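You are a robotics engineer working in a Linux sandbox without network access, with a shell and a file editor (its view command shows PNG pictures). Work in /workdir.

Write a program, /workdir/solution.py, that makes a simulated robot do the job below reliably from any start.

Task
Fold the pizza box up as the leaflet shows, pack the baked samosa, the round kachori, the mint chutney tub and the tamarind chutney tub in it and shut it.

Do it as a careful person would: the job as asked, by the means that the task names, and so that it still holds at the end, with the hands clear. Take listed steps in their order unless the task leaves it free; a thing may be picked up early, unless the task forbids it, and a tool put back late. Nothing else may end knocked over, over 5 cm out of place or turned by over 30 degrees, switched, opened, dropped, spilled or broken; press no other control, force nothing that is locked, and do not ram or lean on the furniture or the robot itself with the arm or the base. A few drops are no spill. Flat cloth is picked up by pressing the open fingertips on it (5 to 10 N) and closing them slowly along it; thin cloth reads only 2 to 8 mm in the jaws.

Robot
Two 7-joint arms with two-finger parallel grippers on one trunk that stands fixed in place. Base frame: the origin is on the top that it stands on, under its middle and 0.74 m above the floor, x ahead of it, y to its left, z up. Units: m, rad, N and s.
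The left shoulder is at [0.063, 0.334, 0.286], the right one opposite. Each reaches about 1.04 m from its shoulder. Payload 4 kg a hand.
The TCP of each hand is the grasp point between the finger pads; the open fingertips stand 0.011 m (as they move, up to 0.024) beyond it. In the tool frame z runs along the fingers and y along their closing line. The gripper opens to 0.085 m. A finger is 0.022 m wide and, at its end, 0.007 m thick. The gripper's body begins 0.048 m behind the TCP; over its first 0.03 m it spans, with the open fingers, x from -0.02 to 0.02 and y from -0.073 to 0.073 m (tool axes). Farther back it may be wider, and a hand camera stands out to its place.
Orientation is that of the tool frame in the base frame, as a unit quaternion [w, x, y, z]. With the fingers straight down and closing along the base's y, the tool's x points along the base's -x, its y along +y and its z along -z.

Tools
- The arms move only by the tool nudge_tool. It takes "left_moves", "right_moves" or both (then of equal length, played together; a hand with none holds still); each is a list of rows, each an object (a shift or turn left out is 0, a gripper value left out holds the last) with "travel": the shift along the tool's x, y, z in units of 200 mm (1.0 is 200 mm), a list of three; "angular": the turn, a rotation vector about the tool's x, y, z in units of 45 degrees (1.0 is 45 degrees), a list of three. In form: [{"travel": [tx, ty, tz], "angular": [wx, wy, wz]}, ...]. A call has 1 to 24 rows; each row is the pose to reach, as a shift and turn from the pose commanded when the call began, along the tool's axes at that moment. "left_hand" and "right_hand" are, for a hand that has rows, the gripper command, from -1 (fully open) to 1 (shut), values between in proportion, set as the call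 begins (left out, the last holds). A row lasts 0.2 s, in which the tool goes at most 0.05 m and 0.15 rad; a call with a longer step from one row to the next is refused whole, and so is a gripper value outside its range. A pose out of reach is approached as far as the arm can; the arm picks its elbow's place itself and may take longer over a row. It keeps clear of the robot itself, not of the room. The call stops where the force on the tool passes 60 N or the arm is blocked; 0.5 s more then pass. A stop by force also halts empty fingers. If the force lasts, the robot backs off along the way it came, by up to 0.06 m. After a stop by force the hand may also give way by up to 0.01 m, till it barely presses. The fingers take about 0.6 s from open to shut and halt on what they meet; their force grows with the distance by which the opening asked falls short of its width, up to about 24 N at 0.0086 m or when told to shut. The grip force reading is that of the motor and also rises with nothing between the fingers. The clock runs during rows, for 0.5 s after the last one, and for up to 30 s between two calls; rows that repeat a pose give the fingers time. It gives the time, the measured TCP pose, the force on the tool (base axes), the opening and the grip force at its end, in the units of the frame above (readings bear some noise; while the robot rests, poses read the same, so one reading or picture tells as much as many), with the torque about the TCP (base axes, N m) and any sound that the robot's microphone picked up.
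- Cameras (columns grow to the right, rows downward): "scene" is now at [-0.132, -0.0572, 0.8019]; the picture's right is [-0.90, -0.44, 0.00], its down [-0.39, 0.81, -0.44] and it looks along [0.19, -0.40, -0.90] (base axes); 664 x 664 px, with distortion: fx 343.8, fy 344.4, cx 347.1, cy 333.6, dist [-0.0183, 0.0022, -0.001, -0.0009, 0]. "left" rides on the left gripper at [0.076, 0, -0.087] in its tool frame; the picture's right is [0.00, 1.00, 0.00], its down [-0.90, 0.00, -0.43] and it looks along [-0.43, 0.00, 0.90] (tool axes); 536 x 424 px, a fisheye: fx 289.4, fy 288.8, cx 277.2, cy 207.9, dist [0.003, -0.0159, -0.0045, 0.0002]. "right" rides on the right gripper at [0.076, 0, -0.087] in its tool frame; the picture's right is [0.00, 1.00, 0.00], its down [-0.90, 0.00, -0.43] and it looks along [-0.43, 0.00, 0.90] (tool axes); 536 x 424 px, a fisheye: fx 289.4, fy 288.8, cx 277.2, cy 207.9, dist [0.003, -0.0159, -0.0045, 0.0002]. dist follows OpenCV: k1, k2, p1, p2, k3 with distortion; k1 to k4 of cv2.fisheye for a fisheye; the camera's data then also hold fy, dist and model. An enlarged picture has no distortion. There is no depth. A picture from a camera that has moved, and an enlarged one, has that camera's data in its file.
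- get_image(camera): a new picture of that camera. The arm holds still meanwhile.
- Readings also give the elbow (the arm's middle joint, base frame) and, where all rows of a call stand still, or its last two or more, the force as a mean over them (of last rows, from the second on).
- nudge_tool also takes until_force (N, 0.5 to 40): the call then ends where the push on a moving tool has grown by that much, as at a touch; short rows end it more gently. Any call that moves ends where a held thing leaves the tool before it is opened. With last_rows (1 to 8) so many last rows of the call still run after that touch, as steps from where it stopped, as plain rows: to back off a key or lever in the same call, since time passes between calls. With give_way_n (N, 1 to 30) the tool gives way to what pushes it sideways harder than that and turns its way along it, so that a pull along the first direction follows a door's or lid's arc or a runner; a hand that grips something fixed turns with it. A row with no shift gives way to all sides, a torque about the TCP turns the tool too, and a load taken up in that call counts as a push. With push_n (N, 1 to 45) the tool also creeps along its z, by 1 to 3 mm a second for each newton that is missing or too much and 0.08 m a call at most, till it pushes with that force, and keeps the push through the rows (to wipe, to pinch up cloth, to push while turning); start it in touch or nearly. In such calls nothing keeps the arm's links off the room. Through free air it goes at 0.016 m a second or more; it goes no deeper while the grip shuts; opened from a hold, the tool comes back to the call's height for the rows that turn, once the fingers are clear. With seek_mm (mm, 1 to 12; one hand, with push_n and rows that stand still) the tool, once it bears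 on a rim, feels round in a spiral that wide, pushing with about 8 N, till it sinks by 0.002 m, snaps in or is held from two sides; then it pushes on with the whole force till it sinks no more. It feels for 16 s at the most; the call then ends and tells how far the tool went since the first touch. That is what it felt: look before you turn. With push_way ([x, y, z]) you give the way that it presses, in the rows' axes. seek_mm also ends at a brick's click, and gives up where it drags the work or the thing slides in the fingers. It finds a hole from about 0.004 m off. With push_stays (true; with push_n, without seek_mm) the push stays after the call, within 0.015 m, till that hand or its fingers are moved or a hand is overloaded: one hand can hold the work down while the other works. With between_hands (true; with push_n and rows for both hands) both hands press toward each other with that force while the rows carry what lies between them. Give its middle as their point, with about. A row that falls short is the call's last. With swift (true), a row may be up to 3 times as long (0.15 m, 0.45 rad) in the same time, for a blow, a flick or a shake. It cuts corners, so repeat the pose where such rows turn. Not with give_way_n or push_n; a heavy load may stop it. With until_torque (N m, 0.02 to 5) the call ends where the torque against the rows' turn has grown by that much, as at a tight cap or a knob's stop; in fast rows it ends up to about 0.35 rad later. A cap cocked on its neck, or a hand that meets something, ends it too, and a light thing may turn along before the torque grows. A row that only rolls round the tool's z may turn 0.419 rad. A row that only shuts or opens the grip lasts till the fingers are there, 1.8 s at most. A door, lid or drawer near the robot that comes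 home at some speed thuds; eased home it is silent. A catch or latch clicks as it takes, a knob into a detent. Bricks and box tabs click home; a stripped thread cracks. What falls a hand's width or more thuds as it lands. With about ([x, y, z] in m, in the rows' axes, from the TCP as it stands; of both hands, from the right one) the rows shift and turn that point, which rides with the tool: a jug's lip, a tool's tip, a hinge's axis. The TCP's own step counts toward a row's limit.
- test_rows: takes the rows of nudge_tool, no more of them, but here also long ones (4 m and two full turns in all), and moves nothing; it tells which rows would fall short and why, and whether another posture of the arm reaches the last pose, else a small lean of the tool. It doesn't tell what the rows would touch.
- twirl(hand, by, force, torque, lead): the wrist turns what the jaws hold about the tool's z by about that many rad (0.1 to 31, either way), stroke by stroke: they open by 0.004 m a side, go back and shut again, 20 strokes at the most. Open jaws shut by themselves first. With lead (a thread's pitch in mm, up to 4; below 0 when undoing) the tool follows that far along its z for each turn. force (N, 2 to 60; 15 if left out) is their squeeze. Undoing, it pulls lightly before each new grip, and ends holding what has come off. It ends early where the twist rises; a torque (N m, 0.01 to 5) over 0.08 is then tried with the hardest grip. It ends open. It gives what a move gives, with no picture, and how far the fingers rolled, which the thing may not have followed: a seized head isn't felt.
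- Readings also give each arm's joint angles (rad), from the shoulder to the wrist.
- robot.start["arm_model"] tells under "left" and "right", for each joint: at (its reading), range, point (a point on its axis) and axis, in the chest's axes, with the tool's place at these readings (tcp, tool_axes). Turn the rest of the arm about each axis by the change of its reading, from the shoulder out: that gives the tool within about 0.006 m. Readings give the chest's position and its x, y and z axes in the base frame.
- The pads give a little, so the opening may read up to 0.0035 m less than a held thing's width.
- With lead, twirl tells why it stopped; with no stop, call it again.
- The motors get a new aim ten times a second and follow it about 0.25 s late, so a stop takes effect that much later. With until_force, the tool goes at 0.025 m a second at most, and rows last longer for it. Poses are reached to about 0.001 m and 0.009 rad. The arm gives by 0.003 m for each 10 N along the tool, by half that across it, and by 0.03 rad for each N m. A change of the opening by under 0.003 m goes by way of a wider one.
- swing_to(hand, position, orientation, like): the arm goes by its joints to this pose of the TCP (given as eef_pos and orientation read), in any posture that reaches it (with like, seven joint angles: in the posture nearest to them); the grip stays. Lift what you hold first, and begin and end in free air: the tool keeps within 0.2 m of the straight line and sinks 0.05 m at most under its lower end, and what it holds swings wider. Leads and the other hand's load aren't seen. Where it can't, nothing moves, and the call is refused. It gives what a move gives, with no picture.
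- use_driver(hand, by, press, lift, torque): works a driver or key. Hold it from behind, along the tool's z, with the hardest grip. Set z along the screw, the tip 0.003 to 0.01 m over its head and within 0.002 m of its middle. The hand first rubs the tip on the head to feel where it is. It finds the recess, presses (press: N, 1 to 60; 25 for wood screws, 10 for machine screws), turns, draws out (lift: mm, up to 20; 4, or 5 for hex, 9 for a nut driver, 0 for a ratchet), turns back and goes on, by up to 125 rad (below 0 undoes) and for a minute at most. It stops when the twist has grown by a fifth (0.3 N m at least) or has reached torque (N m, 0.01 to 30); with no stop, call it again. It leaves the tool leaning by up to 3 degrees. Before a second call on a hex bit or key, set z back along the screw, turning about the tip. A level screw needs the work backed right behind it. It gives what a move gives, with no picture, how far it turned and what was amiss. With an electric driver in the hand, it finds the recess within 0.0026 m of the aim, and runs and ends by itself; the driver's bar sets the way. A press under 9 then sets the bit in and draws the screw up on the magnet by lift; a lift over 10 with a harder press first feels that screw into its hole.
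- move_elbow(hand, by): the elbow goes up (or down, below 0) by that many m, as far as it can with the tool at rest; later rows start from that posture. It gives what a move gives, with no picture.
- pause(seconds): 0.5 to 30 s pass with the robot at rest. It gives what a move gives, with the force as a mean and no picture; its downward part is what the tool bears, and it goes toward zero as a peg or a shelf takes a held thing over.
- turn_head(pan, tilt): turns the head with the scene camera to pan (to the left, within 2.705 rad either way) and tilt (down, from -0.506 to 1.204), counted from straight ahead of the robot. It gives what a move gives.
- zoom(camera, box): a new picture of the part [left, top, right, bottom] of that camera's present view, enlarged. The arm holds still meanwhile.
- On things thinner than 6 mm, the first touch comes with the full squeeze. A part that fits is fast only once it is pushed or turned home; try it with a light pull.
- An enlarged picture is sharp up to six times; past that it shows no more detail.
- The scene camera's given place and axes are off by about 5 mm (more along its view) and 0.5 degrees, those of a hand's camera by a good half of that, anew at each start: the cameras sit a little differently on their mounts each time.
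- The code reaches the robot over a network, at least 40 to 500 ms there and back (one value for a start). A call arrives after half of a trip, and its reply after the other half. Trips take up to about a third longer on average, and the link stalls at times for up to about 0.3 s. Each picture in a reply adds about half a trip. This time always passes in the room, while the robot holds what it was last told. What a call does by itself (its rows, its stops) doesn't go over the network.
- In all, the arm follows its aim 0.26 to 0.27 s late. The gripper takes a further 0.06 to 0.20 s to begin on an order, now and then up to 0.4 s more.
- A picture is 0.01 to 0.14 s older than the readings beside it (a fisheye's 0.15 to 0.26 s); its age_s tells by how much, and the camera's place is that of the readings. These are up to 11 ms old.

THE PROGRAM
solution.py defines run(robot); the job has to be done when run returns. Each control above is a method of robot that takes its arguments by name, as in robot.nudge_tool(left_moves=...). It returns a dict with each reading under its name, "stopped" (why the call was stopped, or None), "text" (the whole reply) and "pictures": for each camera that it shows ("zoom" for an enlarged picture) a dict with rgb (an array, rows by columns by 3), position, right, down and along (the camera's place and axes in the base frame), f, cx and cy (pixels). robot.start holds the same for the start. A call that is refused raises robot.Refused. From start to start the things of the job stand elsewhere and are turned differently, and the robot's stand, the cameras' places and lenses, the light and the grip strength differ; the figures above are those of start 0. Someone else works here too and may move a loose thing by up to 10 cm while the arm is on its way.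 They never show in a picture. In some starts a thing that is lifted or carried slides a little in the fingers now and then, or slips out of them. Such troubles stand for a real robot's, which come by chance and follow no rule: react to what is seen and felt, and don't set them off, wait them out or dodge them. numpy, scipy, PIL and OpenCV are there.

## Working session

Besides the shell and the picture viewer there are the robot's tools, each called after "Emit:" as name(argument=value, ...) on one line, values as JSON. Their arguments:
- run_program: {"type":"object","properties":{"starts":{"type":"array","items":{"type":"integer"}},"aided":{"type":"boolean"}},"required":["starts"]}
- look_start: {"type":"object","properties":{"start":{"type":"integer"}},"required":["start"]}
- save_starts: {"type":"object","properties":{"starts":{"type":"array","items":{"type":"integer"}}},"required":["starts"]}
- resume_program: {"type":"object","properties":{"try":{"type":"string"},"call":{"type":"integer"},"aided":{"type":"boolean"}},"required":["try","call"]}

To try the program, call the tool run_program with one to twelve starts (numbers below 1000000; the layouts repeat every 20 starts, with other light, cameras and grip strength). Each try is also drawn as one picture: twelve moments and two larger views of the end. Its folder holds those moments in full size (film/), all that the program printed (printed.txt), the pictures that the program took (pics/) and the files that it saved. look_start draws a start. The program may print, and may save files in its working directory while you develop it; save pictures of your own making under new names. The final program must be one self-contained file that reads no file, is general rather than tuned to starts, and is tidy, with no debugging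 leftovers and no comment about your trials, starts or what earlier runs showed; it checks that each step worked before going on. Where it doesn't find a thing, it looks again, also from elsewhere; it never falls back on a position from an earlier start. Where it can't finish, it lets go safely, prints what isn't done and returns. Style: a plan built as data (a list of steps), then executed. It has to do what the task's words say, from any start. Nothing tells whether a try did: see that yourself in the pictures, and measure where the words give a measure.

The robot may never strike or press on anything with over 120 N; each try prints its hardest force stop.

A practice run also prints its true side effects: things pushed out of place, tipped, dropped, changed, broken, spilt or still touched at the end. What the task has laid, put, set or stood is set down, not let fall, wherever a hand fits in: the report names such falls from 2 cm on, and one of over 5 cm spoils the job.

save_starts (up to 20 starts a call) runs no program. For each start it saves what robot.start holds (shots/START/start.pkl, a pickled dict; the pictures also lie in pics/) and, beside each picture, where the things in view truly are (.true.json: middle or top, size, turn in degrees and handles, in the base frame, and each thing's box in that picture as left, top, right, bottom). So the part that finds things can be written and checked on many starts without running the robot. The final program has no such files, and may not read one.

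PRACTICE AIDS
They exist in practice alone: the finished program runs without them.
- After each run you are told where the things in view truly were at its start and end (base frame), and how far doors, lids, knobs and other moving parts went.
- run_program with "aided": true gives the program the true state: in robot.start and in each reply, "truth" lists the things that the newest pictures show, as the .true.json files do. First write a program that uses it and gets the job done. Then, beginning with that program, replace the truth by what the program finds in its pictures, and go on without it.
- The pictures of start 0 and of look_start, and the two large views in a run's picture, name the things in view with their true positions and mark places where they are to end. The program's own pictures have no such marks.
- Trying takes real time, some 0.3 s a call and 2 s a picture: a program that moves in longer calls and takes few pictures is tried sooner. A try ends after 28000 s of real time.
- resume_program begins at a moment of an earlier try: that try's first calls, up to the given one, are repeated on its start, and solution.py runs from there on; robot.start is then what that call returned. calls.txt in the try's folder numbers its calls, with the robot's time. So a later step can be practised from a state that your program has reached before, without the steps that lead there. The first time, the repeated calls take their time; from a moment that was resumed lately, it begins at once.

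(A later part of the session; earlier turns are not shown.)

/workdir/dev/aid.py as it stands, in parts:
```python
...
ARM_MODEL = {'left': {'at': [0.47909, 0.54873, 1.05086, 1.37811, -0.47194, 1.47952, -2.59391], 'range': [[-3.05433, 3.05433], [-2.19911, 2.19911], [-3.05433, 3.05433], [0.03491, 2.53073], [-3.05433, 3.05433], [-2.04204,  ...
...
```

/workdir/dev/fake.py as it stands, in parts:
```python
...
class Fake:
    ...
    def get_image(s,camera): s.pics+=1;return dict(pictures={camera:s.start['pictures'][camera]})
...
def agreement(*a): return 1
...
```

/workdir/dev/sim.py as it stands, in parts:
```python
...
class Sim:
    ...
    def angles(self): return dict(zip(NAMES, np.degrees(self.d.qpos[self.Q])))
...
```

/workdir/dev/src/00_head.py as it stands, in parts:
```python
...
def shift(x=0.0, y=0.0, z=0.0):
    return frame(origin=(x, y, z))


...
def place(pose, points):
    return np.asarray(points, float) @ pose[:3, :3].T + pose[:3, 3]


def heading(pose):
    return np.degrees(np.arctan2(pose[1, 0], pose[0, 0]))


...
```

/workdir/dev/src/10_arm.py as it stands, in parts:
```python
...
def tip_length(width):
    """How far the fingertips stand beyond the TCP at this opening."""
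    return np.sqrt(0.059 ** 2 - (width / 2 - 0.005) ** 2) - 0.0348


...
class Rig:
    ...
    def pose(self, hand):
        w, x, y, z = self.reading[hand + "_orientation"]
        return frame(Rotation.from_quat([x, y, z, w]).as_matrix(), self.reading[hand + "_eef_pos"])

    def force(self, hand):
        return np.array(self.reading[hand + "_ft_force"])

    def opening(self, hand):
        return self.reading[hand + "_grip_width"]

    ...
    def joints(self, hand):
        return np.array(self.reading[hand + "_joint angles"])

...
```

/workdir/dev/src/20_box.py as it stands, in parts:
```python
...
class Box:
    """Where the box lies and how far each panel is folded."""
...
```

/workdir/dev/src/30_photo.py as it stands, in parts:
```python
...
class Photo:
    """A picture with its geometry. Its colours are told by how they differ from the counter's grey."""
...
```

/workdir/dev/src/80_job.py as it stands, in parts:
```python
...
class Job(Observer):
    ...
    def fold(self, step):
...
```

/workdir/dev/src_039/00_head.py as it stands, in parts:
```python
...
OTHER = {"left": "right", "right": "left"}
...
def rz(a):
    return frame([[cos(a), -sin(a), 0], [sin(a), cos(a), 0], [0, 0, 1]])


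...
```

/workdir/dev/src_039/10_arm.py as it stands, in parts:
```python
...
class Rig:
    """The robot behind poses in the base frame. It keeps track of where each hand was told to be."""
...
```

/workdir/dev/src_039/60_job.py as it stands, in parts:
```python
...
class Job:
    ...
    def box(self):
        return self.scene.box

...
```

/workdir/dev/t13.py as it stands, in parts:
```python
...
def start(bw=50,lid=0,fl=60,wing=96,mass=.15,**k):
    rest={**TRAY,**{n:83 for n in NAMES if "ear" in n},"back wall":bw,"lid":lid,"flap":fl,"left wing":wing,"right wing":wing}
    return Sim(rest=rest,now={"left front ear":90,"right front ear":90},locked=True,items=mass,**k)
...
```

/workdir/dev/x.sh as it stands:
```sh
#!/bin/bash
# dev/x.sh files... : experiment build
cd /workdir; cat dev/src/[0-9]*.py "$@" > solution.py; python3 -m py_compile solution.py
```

```bash
cd /workdir; cp dev/aid.py dev/aid_old.py; python3 - <<'EOF'
old=open('dev/aid_old.py').read()
arm=[l for l in old.splitlines() if l.startswith('ARM_MODEL')][0]
new='''

# ---------------------------------------------------------------- development only
import time, pickle, traceback
np.set_printoptions(precision=3, suppress=True, linewidth=220)
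SHORT = {"left lid wing": "left wing", "right lid wing": "right wing", "lid flap": "flap"}
TRUTH, STATE, PICS = {}, {"stop": None}, []


def absorb(reply):
    for thing in reply.get("truth") or []:
        TRUTH[thing["name"]] = thing


def true_box():
    b = TRUTH["pizza box"]
    return Box(shift(*b["centre"][:2]) @ rz(b["yaw"]),
               {SHORT.get(n[10:], n[10:]): t["now"] for n, t in TRUTH.items() if n.startswith("pizza box ") and "now" in t})


def brief(name):
    return "".join(word[0] for word in name.split())


def angles_text(box):
    return " ".join(f"{brief(n)}={a:.0f}" for n, a in box.angles.items() if abs(a) > 1.5)


def log(*a):
    with open("log.txt", "a") as f:
        print(*a, file=f)


def say(*a):
    rig = STATE["job"].rig
    text = f"[{rig.reading['time_s']:.0f}s] " + " ".join(map(str, a))
    log("##", text)
    with open("story.txt", "a") as f:
        print(text, file=f)


def xy(pose):
    return f"({pose[0,3]:.3f},{pose[1,3]:.3f},{heading(pose):.0f})"


def wrapm(cls, name):
    def deco(fn):
        inner = getattr(cls, name)
        setattr(cls, name, lambda self, *a, **k: fn(self, inner, *a, **k))
    return deco


@wrapm(Rig, "call")
def _(self, inner, tool, **k):
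    t0 = time.time()
    r = inner(self, tool, **k)
    hand = k.get("hand") or ("left" if "left_moves" in k else "right")
    B = STATE["job"].box.pose if "job" in STATE else np.eye(4)
    B = shift(*B[:2, 3]) @ rz(heading(B))
    p = inv(B) @ self.pose(hand)
    log(f"{self.reading['time_s']:.1f} rt{time.time()-t0:.1f} {tool[:6]} {hand[0]} n{len(k.get(hand+'_moves',[]))} {k.get('until_force','')}{k.get('by','')}",
        "tip", (1000 * place(p, (0, 0, tip_length(self.opening(hand))))).round(1), "F", (B[:3, :3].T @ self.force(hand)).round(1),
        "O", (B[:3, :3].T @ self.force(OTHER[hand])).round(1), "w", self.opening(hand), self.reading[hand + "_finger_force"], "q", self.joints(hand).round(2), (r or "")[:70])
    extra = [l for l in self.reading["text"].splitlines() if not l.startswith(("left_", "right_", "time_s", "chest", "head"))]
    extra = [l for l in extra if "joints allow" not in l]
    if extra:
        log("      ", " / ".join(extra)[:300])
    if r and "as was asked" not in r:
        say("STOP", tool, hand, r[:90])
    return r


def picture(self, camera):
    reply = self.robot.get_image(camera=camera)
    absorb(reply)
    STATE["pics"] = STATE.get("pics", 0) + 1
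    log("picture", STATE["pics"], camera)
    return reply["pictures"][camera]


Rig.picture = picture
_photo_init = Photo.__init__


def photo_init(self, picture, camera, robot, fix):
    _photo_init(self, picture, camera, robot, fix)
    PICS.append(dict(picture=picture, camera=camera, robot=robot, fix=fix.copy(), truth=dict(TRUTH), n=STATE.get("pics")))


Photo.__init__ = photo_init


def compare(job, tag):
    text = f"{tag} {xy(job.box.pose)} {angles_text(job.box)}"
    if "pizza box" in TRUTH:
        t = true_box()
        off = inv(job.box.pose) @ t.pose
        text += f"\\n        TRUE off {(off[:2,3]*1000).round(1)} {heading(off):.1f} tilt {TRUTH['pizza box']['tilt']} {angles_text(t)}"
        errs = {brief(n): (1000 * norm(p[:2, 3] - TRUTH[n]["centre"][:2])).round() for n, p in job.scene.snacks.items() if n in TRUTH}
        text += "".join(f" {n}:{e:.0f}mm" for n, e in errs.items() if e > 5)
    say(text)


_fit_box = fit_box


def fit_box(photos, box, outcomes=({},)):
    t0 = time.process_time()
    fit = _fit_box(photos, box, outcomes)
    STATE["fit"] = f"agree {agreement(photos, fit):.2f} cpu {time.process_time()-t0:.1f} pics {STATE['pics']}"
    STATE.setdefault("looks", []).append(dict(n=STATE["pics"], pose=box.pose, angles=box.angles, outcomes=outcomes, fit=(fit.pose, fit.angles)))
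    if agreement(photos, fit) <= 0.5:
        say("poor fit", STATE["fit"], angles_text(fit))
    return fit


@wrapm(Observer, "look")
def _(self, inner, *a):
    inner(self, *a)
    compare(self, "  look " + STATE["fit"])


@wrapm(Observer, "survey")
def _(self, inner):
    inner(self)
    compare(self, "survey")
    say("snacks", {brief(n): xy(p) for n, p in self.scene.snacks.items()}, "edge", round(self.scene.edge, 3), self.scene.to_wall)


@wrapm(Observer, "calibrate")
def _(self, inner):
    n = STATE["pics"]
    inner(self)
    compare(self, f"calibrate {STATE['pics']-n} pics")


@wrapm(Scheduler, "schedule")
def _(self, inner, todo):
    t0 = time.process_time()
    visits = inner(self, todo)
    say(f"schedule cpu {time.process_time()-t0:.0f}:", " | ".join(f"{len(v.legs)} legs {xy(v.pose)} " + ",".join(brief(s.name) for s in v.steps) for v in visits))
    return visits


@wrapm(Job, "slide")
def _(self, inner, goal):
    say("slide to", xy(goal))
    inner(self, goal)


@wrapm(Job, "transfer")
def _(self, inner, name, goal):
    say("transfer", name, xy(self.scene.snacks[name]), "to", xy(goal))
    inner(self, name, goal)
    say("  set down", xy(self.scene.snacks[name]), "true", TRUTH.get(name, {}).get("centre"), TRUTH.get(name, {}).get("tilt"))


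@wrapm(Job, "team_up")
def _(self, inner, fold):
    t0 = time.process_time()
    r = inner(self, fold)
    say("fold", fold.name, "worker", r[0].hand, r[0].style, f"{r[0].score:.3f}", "holder", r[1].style, f"{r[1].score:.3f}", f"cpu {time.process_time()-t0:.1f}")
    return r


class Enough(Exception):
    pass


@wrapm(Job, "fold")
def _(self, inner, step):
    if STATE["stop"] and STATE["stop"](self, step):
        raise Enough
    try:
        inner(self, step)
    finally:
        if self.rig.heard:
            say("  heard", self.rig.heard)


_print = print


def print(*a, **k):
    if not k and "job" in STATE:
        say(*a)
    _print(*a, **k)


'''+arm+'''


@wrapm(Job, "__init__")
def _(self, inner, robot):
    robot.start.setdefault("arm_model", ARM_MODEL)
    absorb(robot.start)
    inner(self, robot)
    STATE["job"] = self


_run = run


def save():
    job = STATE["job"]
    for p in PICS:
        p["picture"] = dict(p["picture"], rgb=cv2.imencode(".png", p["picture"]["rgb"])[1])
    pickle.dump(dict(pics=PICS, looks=STATE.get("looks"), greys=job.greys, fixes=job.fixes, heights=job.scene.heights, arm_model=job.rig.robot.start["arm_model"],
                     counter=(job.scene.to_wall, job.scene.wall, job.scene.edge)), open("data.pkl", "wb"))


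def run(robot):
    try:
        _run(robot)
    except Enough:
        say("enough")
    except Exception:
        say(traceback.format_exc())
        _print(traceback.format_exc()[-600:])
    finally:
        say("cpu total %.0f" % time.process_time())
        save()
'''
open('dev/aid.py','w').write(new)
open('dev/e20.py','w').write('\nSTATE["stop"] = lambda job, step: step.stage > 1\n')
EOF
cat dev/fake.py; cat dev/sub.py; ls runs/039_start3
```

```text
# kinematic stand-in for the robot: checks code paths and planning without the simulator
from lay import *
import sys,traceback
class Fake:
    class Refused(Exception): pass
    def __init__(s,st):
        s.start=pickle.load(open(f'/workdir/shots/{st}/start.pkl','rb')); s.r=dict(s.start); s.job=None; s.calls=0; s.pics=0; s.lifts=0
        s.rig=Rig(s); s.aim=dict(s.rig.aim); s.q={h:s.rig.joints(h) for h in HANDS}; s.w={h:OPEN for h in HANDS}; s.tag=''; s.worst={}
        for h in s.q: s.set(h,s.aim[h])
        s.start=dict(s.r)
    def warn(s,kind,v):
        kind+=' in '+'>'.join([f.name for f in traceback.extract_stack() if 'src' in f.filename][-5:-3])
        s.worst[s.tag,kind]=min(s.worst.get((s.tag,kind),9),round(float(v),3))
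    def set(s,h,P):
        arm=s.rig.arms[h]
        q,e,m=arm.follow(s.q[h],np.array([[P,P]]));s.q[h]=q[0,-1];s.aim[h]=P
        if m[0,-1]>0.006: s.warn('miss '+h,-m[0,-1])
        x,y,z,w=Rotation.from_matrix(P[:3,:3]).as_quat()
        s.r.update({h+'_eef_pos':list(P[:3,3]),h+'_orientation':[w,x,y,z],h+'_joint angles':list(s.q[h]),h+'_elbow':list(e[0,-1]),h+'_grip_width':s.w[h]})
        if s.job:
            s.rig.reading=s.r;b=s.rig.balls(h);sc=s.job.scene
            g=gaps(b[None],s.rig.balls(OTHER[h])[None]).min()
            if g<0.012: s.warn('arms',g)
            g=s.job.planner.room(h,b,SNACKS)
            if g<0.002: s.warn('room %s clutter %d ball %d'%(h,(sc.clutter(b[:,:3])-b[:,3]).min()<0.002,np.argmin(gaps(b[:-2,None],np.r_[TRUNK,s.rig.arms[OTHER[h]].stub][None]))),g)
            if 'transfer' not in s.tag:
                g=(sc.distance(b[:,:3])-b[:,3]).min()
                if g<0.002: s.warn('snack '+h,g)
    def nudge_tool(s,**k):
        stopped=None;s.calls+=1
        for h in HANDS:
            rows=k.get(h+'_moves')
            if not rows: continue
            assert len(rows)<=24
            if h+'_hand' in k:
                w=(1-k[h+'_hand'])*OPEN/2;s.w[h]=0.05 if w<0.001 and s.w[h]>0.08 and s.aim[h][2,3]<0.04 else w
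            A=s.aim[h];last=A;F=np.zeros(3)
            for r in rows:
                P=A@frame(turn_of(np.array(r['angular'])*np.pi/4),np.array(r['travel'])*0.2)
                D=inv(last)@P
                assert norm(D[:3,3])<=0.0501 and norm(vector_of(D[:3,:3]))<=0.1501,(D,)
                if norm((P-last)[:2,3])>1e-4: F=-20*unit((P-last)[:3,3]*(1,1,0))
                s.set(h,P);last=P;s.r['time_s']+=0.2
            fn=[f.name for f in traceback.extract_stack()]
            s.r[h+'_ft_force']=[0,0,40.] if 'land' in fn or 'bear_down' in fn else list(F+(0,0,4))
        s.r['time_s']+=0.8
        return dict(s.r,stopped=stopped,text='')
    def move_elbow(s,hand,by):
        arm=s.rig.arms[hand];P=s.aim[hand];q=s.q[hand]
        for i in range(60):
            pose,pts,ax=arm.forward(q[None]);J=np.concatenate([np.cross(ax[0],pose[0,:3,3]-pts[0]),ax[0]],1).T
            n=np.linalg.svd(J)[2][-1];dz=np.cross(ax[0,:3],pts[0,3]-pts[0,:3])[:,2]@n[:3]
            q=arm.follow(q+np.clip(dz*3,-0.05,0.05)*n,np.array([[P]]))[0][0,0]
        s.q[hand]=q;s.set(hand,P);s.r['time_s']+=2;s.lifts+=1
        return dict(s.r,stopped=None,text='')
    def turn_head(s,**k): return dict(s.r,stopped=None,text='')
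    def pause(s,seconds): s.r['time_s']+=seconds;return dict(s.r,stopped=None,text='')
    def get_image(s,camera): s.pics+=1;return dict(pictures={camera:s.start['pictures'][camera]})
rng=np.random.default_rng(0)
Grip.brace=lambda self,*a,**k: self.go([self.aim()])
def fit_box(photos,box,outcomes=({},)): return Box(box.pose@shift(*rng.normal(size=2)*0.002)@rz(rng.normal()*0.7),{**box.angles,**outcomes[0]})
def agreement(*a): return 1
def has_moved(*a): return False
def refine(p,box,*a,**k): return box
def spot_snacks(*a): return dict(F.job.scene.snacks)
def survey(self):
    sc,_=layout(ST);F.tag='survey'
    for hand in HANDS: self.travel([Move(hand,[raised(self.rig.aim[hand],max(0,HIGH-self.rig.aim[hand][2,3]))],0.0)])
    self.scene.to_wall,self.scene.wall=sc.to_wall,sc.wall
    n=len(list(self.sweep_hands(0.33,180)))
    self.scene.__dict__.update(sc.__dict__);F.job=self
    if VERBOSE: print('  survey',n,'photos',round(F.r['time_s']))
Job.survey=survey
import lay
for f in (fit_box,agreement,has_moved,refine,spot_snacks): setattr(lay,f.__name__,f)
def tagged(name):
    f=getattr(Job,name)
    def g(self,*a,**k):
        old=F.tag;F.tag=old+'/'+name+' '+' '.join(x if isinstance(x,str) else x.name for x in a if isinstance(x,(str,Step)));t=F.r['time_s'];c=time.process_time()
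        try: return f(self,*a,**k)
        finally:
            if VERBOSE and name!='stand_back': print('  ',F.tag,'%.0f s cpu %.1f'%(F.r['time_s']-t,time.process_time()-c),place(inv(self.box.pose),a[1][:3,3]) if name=='transfer' else '')
            if name=='stand_back':
                p=(inv(self.box.pose)@self.rig.aim[a[0]])[:3,3]
                if norm(p[:2]-(0,0.07))>0.25: F.warn('far',-norm(p[:2]-(0,0.07)))
            F.tag=old
    setattr(Job,name,g)
for n in('slide','fold','transfer','calibrate','stand_back'): tagged(n)
import inspect,collections,textwrap
src=textwrap.dedent(inspect.getsource(Planner.best_route)).replace("    if not good.any():","    WHY.append((hand,good.any(),np.c_[misses.max(1)>=0.004,gap.min(1)<=0.008,apart.min(1)<=-0.004,slack[:,count-1:].min(1)<=0.15,np.abs(np.diff(joints,axis=1)).max((1,2))>=0.5].mean(0).round(1),gap[:,0].max().round(3),gap[:,-1].max().round(3),apart[:,count-1:].min(1).max().round(3),stances[hand].pose[:3,3],goal[:3,3]))\n    if not good.any():")
lay.WHY=WHY=[];exec(src,lay.__dict__);Planner.best_route=lay.best_route
def explain(name):
    f=getattr(Job,name)
    def g(self,*a,**k):
        WHY.clear();r=None
        try: r=f(self,*a,**k);return r
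        finally:
            if not r and VERBOSE:
                print('      why',F.tag,name,len(WHY),'[miss gap apart slack jump] gap0 gapN apartN')
                for w in WHY[:10]: print('        ',*w)
    setattr(Job,name,g)
for n in('reach','hover','team_up'): explain(n)
SETB=[a for a in sys.argv if a.startswith('-s')]
if SETB: lay.SETBACKS=int(SETB[0][2:])
VERBOSE='-v' in sys.argv
for ST in [int(a) for a in sys.argv[1:] if a[0]!='-']:
    F=Fake(ST);print('start',ST,flush=True);c=time.process_time()
    run(F)
    for k,v in F.worst.items(): print('     !',k,v)
    print('   time',round(F.r['time_s']),'calls',F.calls,'lifts',F.lifts,'pics',F.pics,'cpu %.0f'%(time.process_time()-c),flush=True)
def sub(f,a,b,n=1):
    p='/workdir/dev/src/'+f;s=open(p).read();assert s.count(a)>=1,(f,a);open(p,'w').write(s.replace(a,b) if n==0 else s.replace(a,b,n))
calls.txt
film
film.png
log.txt
pics
printed.txt
shots.pkl
solution.py
```

```bash
cd /workdir; dev/x.sh dev/aid.py dev/e20.py; (while true; do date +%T; free -m | sed -n 2p; ps -eo pid,rss,pcpu,cmd --sort=-rss | head -4 | cut -c1-120; sleep 30; done > /tmp/mon.txt 2>&1 &)
```

```text
(no output)
```

Emit:
run_program(starts=[100,101,102,103,105,106,107,108,111,114,118,119], aided=true)

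```text
start 100: the program ran to its end; ended at 840 s after 375 calls; force stops 2, the hardest at 60 N; side effects: none; picture: runs/040_start100/film.png
truly, at the start (base frame, m): pizza box middle [0.184, -0.682, 0.002], turned -174.0 degrees; baked samosa middle [0.186, -0.438, 0.013], turned 79.0 degrees; pizza box inside top [0.184, -0.684, 0.003], turned -174.0 degrees; round kachori middle [0.326, -0.357, 0.014], turned 140.0 degrees; mint chutney tub middle [0.261, -0.263, 0.016], turned -21.0 degrees; tamarind chutney tub middle [0.237, -0.346, 0.016], turned 64.0 degrees; pizza box left front ear middle [0.288, -0.549, 0.002], turned to -0.0 degrees (shut 90.0, open 0.0); pizza box left side middle [0.301, -0.671, 0.002], turned to 0.0 degrees (shut 90.0, open 0.0); brown cone lid middle [0.295, 0.015, 0.01], turned 90.0 degrees; pink cone lid middle [0.295, -0.075, 0.01], turned 90.0 degrees; pizza box wall top middle [0.169, -0.532, 0.002], turned to -0.0 degrees (shut 90.0, open 0.0); pizza box front wall middle [0.172, -0.561, 0.002], turned to -0.0 degrees (shut 90.0, open 0.0); pizza box inner wall middle [0.166, -0.504, 0.002], turned to 0.0 degrees (shut 90.0, open 0.0); pizza box left back ear middle [0.313, -0.792, 0.002], turned to 0.0 degrees (shut 90.0, open 0.0); chocolate kulfi cone middle [0.19, -0.03, 0.056], turned 90.0 degrees; pistachio kulfi cone middle [0.19, 0.035, 0.056], turned 90.0 degrees
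truly, at the end (base frame, m): pizza box middle [0.272, -0.504, 0.002], turned -172.0 degrees; baked samosa middle [-0.011, -0.176, 0.013], turned -105.0 degrees; pizza box inside top [0.273, -0.506, 0.003], turned -172.0 degrees; round kachori middle [0.071, 0.121, 0.014], turned 141.0 degrees; mint chutney tub middle [0.069, -0.09, 0.016], turned -21.0 degrees; tamarind chutney tub middle [0.072, -0.178, 0.016], turned 64.0 degrees; pizza box front wall middle [0.255, -0.383, 0.002], turned to 0.1 degrees (shut 90.0, open 0.0); pizza box wall top middle [0.251, -0.354, 0.002], turned to -0.1 degrees (shut 90.0, open 0.0); pizza box inner wall middle [0.247, -0.326, 0.002], turned to -0.0 degrees (shut 90.0, open 0.0); pizza box right front ear middle [0.139, -0.4, 0.002], turned to 0.3 degrees (shut 90.0, open 0.0); pizza box left front ear middle [0.371, -0.366, 0.002], turned to 0.3 degrees (shut 90.0, open 0.0); pizza box back wall middle [0.29, -0.625, 0.002], turned to 0.0 degrees (shut 90.0, open 0.0); pizza box lid middle [0.307, -0.741, 0.002], turned to -0.0 degrees (shut 90.0, open 0.0); pizza box right side middle [0.157, -0.521, 0.002], turned to 0.4 degrees (shut 90.0, open 0.0); pizza box left side middle [0.388, -0.487, 0.002], turned to 0.4 degrees (shut 90.0, open 0.0); rose kulfi cone middle [0.19, -0.16, 0.056], turned 90.0 degrees
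truly, parts that move: pizza box left front ear turns from 90 (shut) to 0 (open) degrees: -0 at the start, -0 to 0.4 on the way, 0.3 at the end; pizza box left side turns from 90 (shut) to 0 (open) degrees: 0 at the start, 0 to 0.4 on the way, 0.4 at the end; pizza box wall top turns from 90 (shut) to 0 (open) degrees: -0 at the start, -0.1 to -0 on the way, -0.1 at the end; pizza box front wall turns from 90 (shut) to 0 (open) degrees: -0 at the start, -0 to 0.3 on the way, 0.1 at the end; pizza box inner wall turns from 90 (shut) to 0 (open) degrees: 0 at the start, 0 to 0 on the way, -0 at the end; pizza box left back ear turns from 90 (shut) to 0 (open) degrees: 0 at the start, 0 to 0.3 on the way, 0.3 at the end; pizza box back wall turns from 90 (shut) to 0 (open) degrees: -0 at the start, -0 to 0.2 on the way, 0 at the end; pizza box right front ear turns from 90 (shut) to 0 (open) degrees: -0 at the start, -0 to 0.4 on the way, 0.3 at the end
left hand): the arm was blocked; the commanded pose is now the measured one
Setback: the left side did not stay folded
Setback: the right hand did not arrive: stopped in row 5 (right hand): the force on the tool passed its limit at 60 N (the readings are from after the stop); the commanded pose is now the measured one
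Setback: the left hand did not arrive: stopped in row 2 (left hand): the arm was blocked; the commanded pose is now the measured one
Setback: the right side did not stay folded
Setback: the left hand did not arrive: stopped in row 3 (left hand): the arm was blocked; the commanded pose is now the measured one
Setback: the left side did not stay folded
Setback: the left hand did not arrive: stopped in row 2 (left hand): the force on the tool passed its limit at 60 N (the readings are from after the stop); the commanded pose is now the measured one
Setback: the left side did not stay folded
Setback: the left hand did not arrive: stopped in row 3 (left hand): the arm was blocked; the commanded pose is now the measured one
Setback: the left side did not stay folded
Setback: the left hand did not arrive: stopped in row 2 (left hand): the arm was blocked; the commanded pose is now the measured one
Setback: the left side did not stay folded
Setback: the left hand did not arrive: stopped in row 1 (left hand): the arm was blocked (forearm on the robot's body); the commanded pose is now the measured one
Setback: the left side did not stay folded
Setback: the box is not where it was
Setback: the left hand did not arrive: stopped in row 2 (left hand): the arm was blocked; the commanded pose is now the measured one
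Setback: the right side did not stay folded
Setback: the left hand did not arrive: stopped in row 2 (left hand): the arm was blocked; the commanded pose is now the measured one
Setback: the left side did not stay folded
Setback: the left hand did not arrive: stopped in row 3 (left hand): the arm was blocked; the commanded pose is now the measured one
Setback: the right side did not stay folded
Stopped: the right side did not stay folded. Not done: fold the left side, fold the right side, fold the left front ear, fold the right front ear, fold the left back ear, fold the right back ear, fold the front wall, fold the left back ear, fold the right back ear, fold the back wall, fold the left wing, fold the right wing, fold the flap, pack the baked samosa, pack the round kachori, pack the mint chutney tub, pack the tamarind chutney tub, fold the lid

start 101: the program ran to its end; ended at 735 s after 382 calls; force stops 3, the hardest at 60 N; side effects: none; picture: runs/040_start101/film.png
truly, at the start (base frame, m): pizza box middle [0.2, -0.533, 0.002], turned -168.0 degrees; baked samosa middle [0.17, -0.098, 0.013], turned 115.0 degrees; pizza box inside top [0.2, -0.534, 0.003], turned -168.0 degrees; round kachori middle [0.019, -0.104, 0.014], turned -154.0 degrees; mint chutney tub middle [0.116, -0.201, 0.016], turned -94.0 degrees; tamarind chutney tub middle [0.283, -0.161, 0.016], turned -174.0 degrees; rose kulfi cone middle [0.19, 0.04, 0.056], turned 90.0 degrees; pizza box left back ear middle [0.339, -0.628, 0.002], turned to 0.0 degrees (shut 90.0, open 0.0); mango kulfi cone middle [0.19, 0.105, 0.056], turned 90.0 degrees; pink cone lid middle [0.295, 0.125, 0.01], turned 90.0 degrees; pizza box left side middle [0.314, -0.509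, 0.002], turned to 0.0 degrees (shut 90.0, open 0.0); pizza box left lid wing middle [0.353, -0.749, 0.002], turned to 0.0 degrees (shut 90.0, open 0.0); chocolate kulfi cone middle [0.19, 0.17, 0.056], turned 90.0 degrees; pizza box back wall middle [0.224, -0.652, 0.002], turned to -0.0 degrees (shut 90.0, open 0.0); brown cone lid middle [0.295, 0.215, 0.01], turned 90.0 degrees; cone holder middle [0.19, 0.17, 0.026], turned 90.0 degrees
truly, at the end (base frame, m): pizza box middle [0.245, -0.553, 0.002], turned 171.0 degrees; baked samosa middle [0.17, -0.098, 0.013], turned 115.0 degrees; pizza box inside top [0.244, -0.555, 0.003], turned 171.0 degrees; round kachori middle [0.019, -0.104, 0.014], turned -154.0 degrees; mint chutney tub middle [0.116, -0.201, 0.016], turned -94.0 degrees; tamarind chutney tub middle [0.283, -0.161, 0.016], turned -174.0 degrees; pizza box front wall middle [0.265, -0.433, 0.002], turned to 0.1 degrees (shut 90.0, open 0.0); pizza box left front ear middle [0.372, -0.456, 0.027], turned to -37.1 degrees (shut 90.0, open 0.0); pizza box wall top middle [0.27, -0.404, 0.002], turned to -0.0 degrees (shut 90.0, open 0.0); pizza box inner wall middle [0.274, -0.376, 0.002], turned to 0.0 degrees (shut 90.0, open 0.0); pizza box left side middle [0.335, -0.568, 0.027], turned to 89.9 degrees (shut 90.0, open 0.0); pizza box right front ear middle [0.149, -0.413, 0.002], turned to 0.2 degrees (shut 90.0, open 0.0); pizza box left back ear middle [0.335, -0.685, 0.027], turned to -41.0 degrees (shut 90.0, open 0.0); pizza box right side middle [0.129, -0.534, 0.002], turned to 0.4 degrees (shut 90.0, open 0.0); pizza box back wall middle [0.225, -0.674, 0.002], turned to -0.0 degrees (shut 90.0, open 0.0); pizza box right back ear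 middle [0.109, -0.654, 0.002], turned to 0.3 degrees (shut 90.0, open 0.0)
truly, parts that move: pizza box left back ear turns from 90 (shut) to 0 (open) degrees: 0 at the start, -73.1 to 0.3 on the way, -41 at the end; pizza box left side turns from 90 (shut) to 0 (open) degrees: 0 at the start, 0 to 159.2 on the way, 89.9 at the end; pizza box left lid wing turns from 90 (shut) to 0 (open) degrees: 0 at the start, 0 to 0.1 on the way, 0.1 at the end; pizza box back wall turns from 90 (shut) to 0 (open) degrees: -0 at the start, -0 to 0.3 on the way, -0 at the end; pizza box left front ear turns from 90 (shut) to 0 (open) degrees: -0 at the start, -66.7 to 0.3 on the way, -37.1 at the end; pizza box lid turns from 90 (shut) to 0 (open) degrees: 0 at the start, -0.3 to 0 on the way, -0 at the end; pizza box inner wall turns from 90 (shut) to 0 (open) degrees: 0 at the start, 0 to 0 on the way, 0 at the end; pizza box wall top turns from 90 (shut) to 0 (open) degrees: -0 at the start, -0 to -0 on the way, -0 at the end
ked; the commanded pose is now the measured one
Setback: the right side did not stay folded
Setback: the left hand did not arrive: stopped in row 3 (left hand): the force on the tool passed its limit at 60 N (the readings are from after the stop); the commanded pose is now the measured one
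Setback: the right side did not stay folded
Setback: the left hand did not arrive: stopped in row 2 (left hand): the arm was blocked; the commanded pose is now the measured one
Setback: the right side did not stay folded
Setback: the left hand did not arrive: stopped in row 2 (left hand): the force on the tool passed its limit at 60 N (the readings are from after the stop); the commanded pose is now the measured one
Setback: the right side did not stay folded
Setback: the left hand did not arrive: stopped in row 2 (left hand): the arm was blocked; the commanded pose is now the measured one
Setback: the right side did not stay folded
Setback: the left hand did not arrive: stopped in row 2 (left hand): the arm was blocked; the commanded pose is now the measured one
Setback: the right side did not stay folded
Setback: the left hand did not arrive: stopped in row 3 (left hand): the force on the tool passed its limit at 60 N (the readings are from after the stop); the commanded pose is now the measured one
Setback: the right side did not stay folded
Setback: the left hand did not arrive: stopped in row 3 (left hand): the arm was blocked; the commanded pose is now the measured one
Setback: the right side did not stay folded
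Setback: the left hand did not arrive: stopped in row 2 (left hand): the arm was blocked; the commanded pose is now the measured one
Setback: the right side did not stay folded
Setback: the left hand did not arrive: stopped in row 2 (left hand): the arm was blocked; the commanded pose is now the measured one
Setback: the right side did not stay folded
Setback: the left hand did not arrive: stopped in row 2 (left hand): the arm was blocked; the commanded pose is now the measured one
Setback: the right side did not stay folded
Stopped: the right side did not stay folded. Not done: fold the right side, fold the left front ear, fold the right front ear, fold the left back ear, fold the right back ear, fold the front wall, fold the left back ear, fold the right back ear, fold the back wall, fold the left wing, fold the right wing, fold the flap, pack the baked samosa, pack the round kachori, pack the mint chutney tub, pack the tamarind chutney tub, fold the lid

start 102: the program ran to its end; ended at 269 s after 123 calls; force stops 0; side effects: none; picture: runs/040_start102/film.png
truly, at the start (base frame, m): pizza box middle [0.243, -0.358, 0.002], turned 167.0 degrees; baked samosa middle [0.271, 0.038, 0.013], turned 5.0 degrees; pizza box inside top [0.243, -0.36, 0.003], turned 167.0 degrees; round kachori middle [0.348, 0.154, 0.014], turned -44.0 degrees; mint chutney tub middle [0.146, 0.121, 0.016], turned 84.0 degrees; tamarind chutney tub middle [0.184, -0.106, 0.016], turned 110.0 degrees; pizza box left back ear middle [0.331, -0.503, 0.002], turned to 0.0 degrees (shut 90.0, open 0.0); pizza box left lid wing middle [0.294, -0.619, 0.002], turned to 0.0 degrees (shut 90.0, open 0.0); pizza box left side middle [0.358, -0.384, 0.002],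 turned to 0.0 degrees (shut 90.0, open 0.0); pizza box back wall middle [0.216, -0.478, 0.002], turned to -0.0 degrees (shut 90.0, open 0.0); pizza box lid middle [0.191, -0.592, 0.002], turned to 0.0 degrees (shut 90.0, open 0.0); pizza box left front ear middle [0.384, -0.265, 0.002], turned to -0.0 degrees (shut 90.0, open 0.0); pizza box inner wall middle [0.283, -0.183, 0.002], turned to 0.0 degrees (shut 90.0, open 0.0)
truly, at the end (base frame, m): pizza box middle [0.294, -0.339, 0.002], turned 167.0 degrees; baked samosa middle [0.271, 0.038, 0.013], turned 5.0 degrees; pizza box inside top [0.293, -0.34, 0.003], turned 167.0 degrees; round kachori middle [0.348, 0.154, 0.014], turned -44.0 degrees; mint chutney tub middle [0.146, 0.121, 0.016], turned 84.0 degrees; tamarind chutney tub middle [0.098, -0.089, 0.016], turned 111.0 degrees; pizza box right front ear middle [0.213, -0.202, 0.029], turned to -42.8 degrees (shut 90.0, open 0.0); pizza box left front ear middle [0.426, -0.252, 0.029], turned to -43.4 degrees (shut 90.0, open 0.0); pizza box front wall middle [0.321, -0.22, 0.002], turned to 0.0 degrees (shut 90.0, open 0.0); pizza box wall top middle [0.328, -0.192, 0.002], turned to 0.0 degrees (shut 90.0, open 0.0); pizza box inner wall middle [0.334, -0.164, 0.002], turned to 0.0 degrees (shut 90.0, open 0.0); pizza box right side middle [0.206, -0.319, 0.027], turned to 94.8 degrees (shut 90.0, open 0.0); pizza box left side middle [0.381, -0.359, 0.027], turned to 95.0 degrees (shut 90.0, open 0.0); pizza box left back ear middle [0.374, -0.474, 0.029], turned to -43.4 degrees (shut 90.0, open 0.0); pizza box right back ear middle [0.162, -0.426, 0.029], turned to -42.8 degrees (shut 90.0, open 0.0); pizza box back wall middle [0.266, -0.458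, 0.002], turned to 0.1 degrees (shut 90.0, open 0.0)
truly, parts that move: pizza box left back ear turns from 90 (shut) to 0 (open) degrees: 0 at the start, -77.2 to 0.1 on the way, -43.4 at the end; pizza box left lid wing turns from 90 (shut) to 0 (open) degrees: 0 at the start, 0 to 0 on the way, 0 at the end; pizza box left side turns from 90 (shut) to 0 (open) degrees: 0 at the start, 0 to 160.5 on the way, 95 at the end; pizza box back wall turns from 90 (shut) to 0 (open) degrees: -0 at the start, -0 to 0.2 on the way, 0.1 at the end; pizza box lid turns from 90 (shut) to 0 (open) degrees: 0 at the start, -0.1 to 0 on the way, -0.1 at the end; pizza box left front ear turns from 90 (shut) to 0 (open) degrees: -0 at the start, -77.2 to -0 on the way, -43.4 at the end; pizza box inner wall turns from 90 (shut) to 0 (open) degrees: 0 at the start, 0 to 0 on the way, 0 at the end; pizza box front wall turns from 90 (shut) to 0 (open) degrees: -0 at the start, -0 to -0 on the way, 0 at the end

start 103: the program did not end by itself; ended at 64 s after 35 calls; force stops 0; side effects: none; picture: runs/040_start103/film.png
truly, at the start (base frame, m): pizza box middle [0.246, -0.214, 0.002], turned -4.0 degrees; baked samosa middle [0.037, 0.167, 0.013], turned -169.0 degrees; pizza box inside top [0.246, -0.212, 0.003], turned -4.0 degrees; round kachori middle [0.287, 0.276, 0.014], turned 102.0 degrees; mint chutney tub middle [0.167, 0.204, 0.016], turned -11.0 degrees; tamarind chutney tub middle [0.356, 0.193, 0.016], turned -114.0 degrees; pizza box right lid wing middle [0.369, 0.021, 0.002], turned to 0.0 degrees (shut 90.0, open 0.0); pizza box right back ear middle [0.371, -0.1, 0.002], turned to 0.0 degrees (shut 90.0, open 0.0);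 pizza box lid middle [0.262, 0.025, 0.002], turned to 0.0 degrees (shut 90.0, open 0.0); pizza box back wall middle [0.254, -0.092, 0.002], turned to -0.0 degrees (shut 90.0, open 0.0); pizza box lid flap middle [0.27, 0.137, 0.002], turned to 0.0 degrees (shut 90.0, open 0.0); pizza box right side middle [0.363, -0.222, 0.002], turned to 0.0 degrees (shut 90.0, open 0.0); pink cone lid middle [0.295, 0.425, 0.01], turned 90.0 degrees; pizza box left lid wing middle [0.156, 0.036, 0.002], turned to 0.0 degrees (shut 90.0, open 0.0); pizza box left back ear middle [0.137, -0.084, 0.002], turned to 0.0 degrees (shut 90.0, open 0.0); brown cone lid middle [0.295, 0.515, 0.01], turned 90.0 degrees
truly, at the end (base frame, m): pizza box middle [0.246, -0.214, 0.002], turned -4.0 degrees; baked samosa middle [0.037, 0.167, 0.013], turned -169.0 degrees; pizza box inside top [0.246, -0.212, 0.003], turned -4.0 degrees; round kachori middle [0.287, 0.276, 0.014], turned 102.0 degrees; mint chutney tub middle [0.167, 0.204, 0.016], turned -11.0 degrees; tamarind chutney tub middle [0.356, 0.193, 0.016], turned -114.0 degrees; jamun kulfi cone middle [0.19, 0.6, 0.056], turned 90.0 degrees; pistachio kulfi cone middle [0.19, 0.535, 0.056], turned 90.0 degrees; chocolate kulfi cone middle [0.19, 0.47, 0.056], turned 90.0 degrees; brown cone lid middle [0.295, 0.515, 0.01], turned 90.0 degrees; folded orange t-shirt middle [0.209, -0.973, 0.031], turned 91.0 degrees; mango kulfi cone middle [0.19, 0.405, 0.056], turned 90.0 degrees; freezer stand middle [0.22, 0.776, 0.036], turned 90.0 degrees; cone holder middle [0.19, 0.47, 0.026], turned 90.0 degrees; pink cone lid middle [0.295, 0.425, 0.01], turned 90.0 degrees; rose kulfi cone middle [0.19, 0.34, 0.056], turned 90.0 degrees
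truly, parts that move: pizza box right lid wing turns from 90 (shut) to 0 (open) degrees: 0 at the start, 0 to 0 on the way, 0 at the end; pizza box right back ear turns from 90 (shut) to 0 (open) degrees: 0 at the start, 0 to 0 on the way, 0 at the end; pizza box lid turns from 90 (shut) to 0 (open) degrees: 0 at the start, 0 to 0 on the way, 0 at the end; pizza box back wall turns from 90 (shut) to 0 (open) degrees: -0 at the start, -0 to -0 on the way, -0 at the end; pizza box lid flap turns from 90 (shut) to 0 (open) degrees: 0 at the start, 0 to 0 on the way, 0 at the end; pizza box right side turns from 90 (shut) to 0 (open) degrees: 0 at the start, 0 to 0 on the way, 0 at the end; pizza box left lid wing turns from 90 (shut) to 0 (open) degrees: 0 at the start, 0 to 0 on the way, 0 at the end; pizza box left back ear turns from 90 (shut) to 0 (open) degrees: 0 at the start, 0 to 0 on the way, 0 at the end

start 105: the program ran to its end; ended at 681 s after 156 calls; force stops 0; side effects: none; picture: runs/040_start105/film.png
truly, at the start (base frame, m): pizza box middle [0.202, -0.785, 0.002], turned 162.0 degrees; baked samosa middle [0.197, -0.498, 0.013], turned 30.0 degrees; pizza box inside top [0.202, -0.786, 0.003], turned 162.0 degrees; round kachori middle [0.29, -0.45, 0.014], turned -104.0 degrees; mint chutney tub middle [0.193, -0.337, 0.016], turned -132.0 degrees; tamarind chutney tub middle [0.303, -0.327, 0.016], turned -55.0 degrees; pizza box left front ear middle [0.351, -0.704, 0.002], turned to -0.0 degrees (shut 90.0, open 0.0); pizza box inner wall middle [0.257, -0.614, 0.002], turned to 0.0 degrees (shut 90.0, open 0.0); pizza box wall top middle [0.248, -0.641, 0.002], turned to -0.0 degrees (shut 90.0, open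 0.0); pizza box front wall middle [0.24, -0.668, 0.002], turned to -0.0 degrees (shut 90.0, open 0.0); brown cone lid middle [0.295, 0.015, 0.01], turned 90.0 degrees; pink cone lid middle [0.295, -0.075, 0.01], turned 90.0 degrees; pizza box left side middle [0.314, -0.82, 0.002], turned to 0.0 degrees (shut 90.0, open 0.0); chocolate kulfi cone middle [0.19, -0.03, 0.056], turned 90.0 degrees; pistachio kulfi cone middle [0.19, 0.035, 0.056], turned 90.0 degrees
truly, at the end (base frame, m): pizza box middle [0.202, -0.785, 0.002], turned 162.0 degrees; baked samosa middle [0.174, -0.499, 0.013], turned 29.0 degrees; pizza box inside top [0.202, -0.786, 0.003], turned 162.0 degrees; round kachori middle [0.29, -0.45, 0.014], turned -104.0 degrees; mint chutney tub middle [0.07, -0.12, 0.016], turned 138.0 degrees; tamarind chutney tub middle [0.008, -0.18, 0.016], turned -101.0 degrees; pizza box back wall middle [0.165, -0.901, 0.002], turned to -0.0 degrees (shut 90.0, open 0.0); pizza box right back ear middle [0.054, -0.865, 0.002], turned to 0.0 degrees (shut 90.0, open 0.0); pizza box right side middle [0.091, -0.749, 0.002], turned to 0.0 degrees (shut 90.0, open 0.0); pizza box lid middle [0.13, -1.013, 0.002], turned to 0.0 degrees (shut 90.0, open 0.0); pizza box right lid wing middle [0.027, -0.984, 0.002], turned to 0.0 degrees (shut 90.0, open 0.0); pizza box left back ear middle [0.277, -0.936, 0.002], turned to 0.0 degrees (shut 90.0, open 0.0); pizza box left side middle [0.314, -0.82, 0.002], turned to 0.0 degrees (shut 90.0, open 0.0); box leaflet middle [-0.063, -0.661, 0.133], turned 84.0 degrees; pizza box left lid wing middle [0.231, -1.049, 0.002], turned to 0.0 degrees (shut 90.0, open 0.0); freezer stand middle [0.22, 0.276, 0.036], turned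 90.0 degrees
truly, parts that move: pizza box left front ear turns from 90 (shut) to 0 (open) degrees: -0 at the start, -0 to -0 on the way, -0 at the end; pizza box inner wall turns from 90 (shut) to 0 (open) degrees: 0 at the start, 0 to 0 on the way, 0 at the end; pizza box wall top turns from 90 (shut) to 0 (open) degrees: -0 at the start, -0 to -0 on the way, -0 at the end; pizza box front wall turns from 90 (shut) to 0 (open) degrees: -0 at the start, -0 to -0 on the way, -0 at the end; pizza box left side turns from 90 (shut) to 0 (open) degrees: 0 at the start, 0 to 0 on the way, 0 at the end; pizza box right front ear turns from 90 (shut) to 0 (open) degrees: -0 at the start, -0 to -0 on the way, -0 at the end; pizza box right side turns from 90 (shut) to 0 (open) degrees: 0 at the start, 0 to 0 on the way, 0 at the end; pizza box left back ear turns from 90 (shut) to 0 (open) degrees: 0 at the start, 0 to 0 on the way, 0 at the end
Setback: no hand can move the baked samosa
Setback: there is no way for the baked samosa
Setback: no hand can move the baked samosa
Setback: there is no way for the baked samosa
Setback: no hand can move the baked samosa
Setback: no hand can move the baked samosa
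Setback: no hand can move the baked samosa
Setback: there is no way for the baked samosa
Setback: there is no way for the baked samosa
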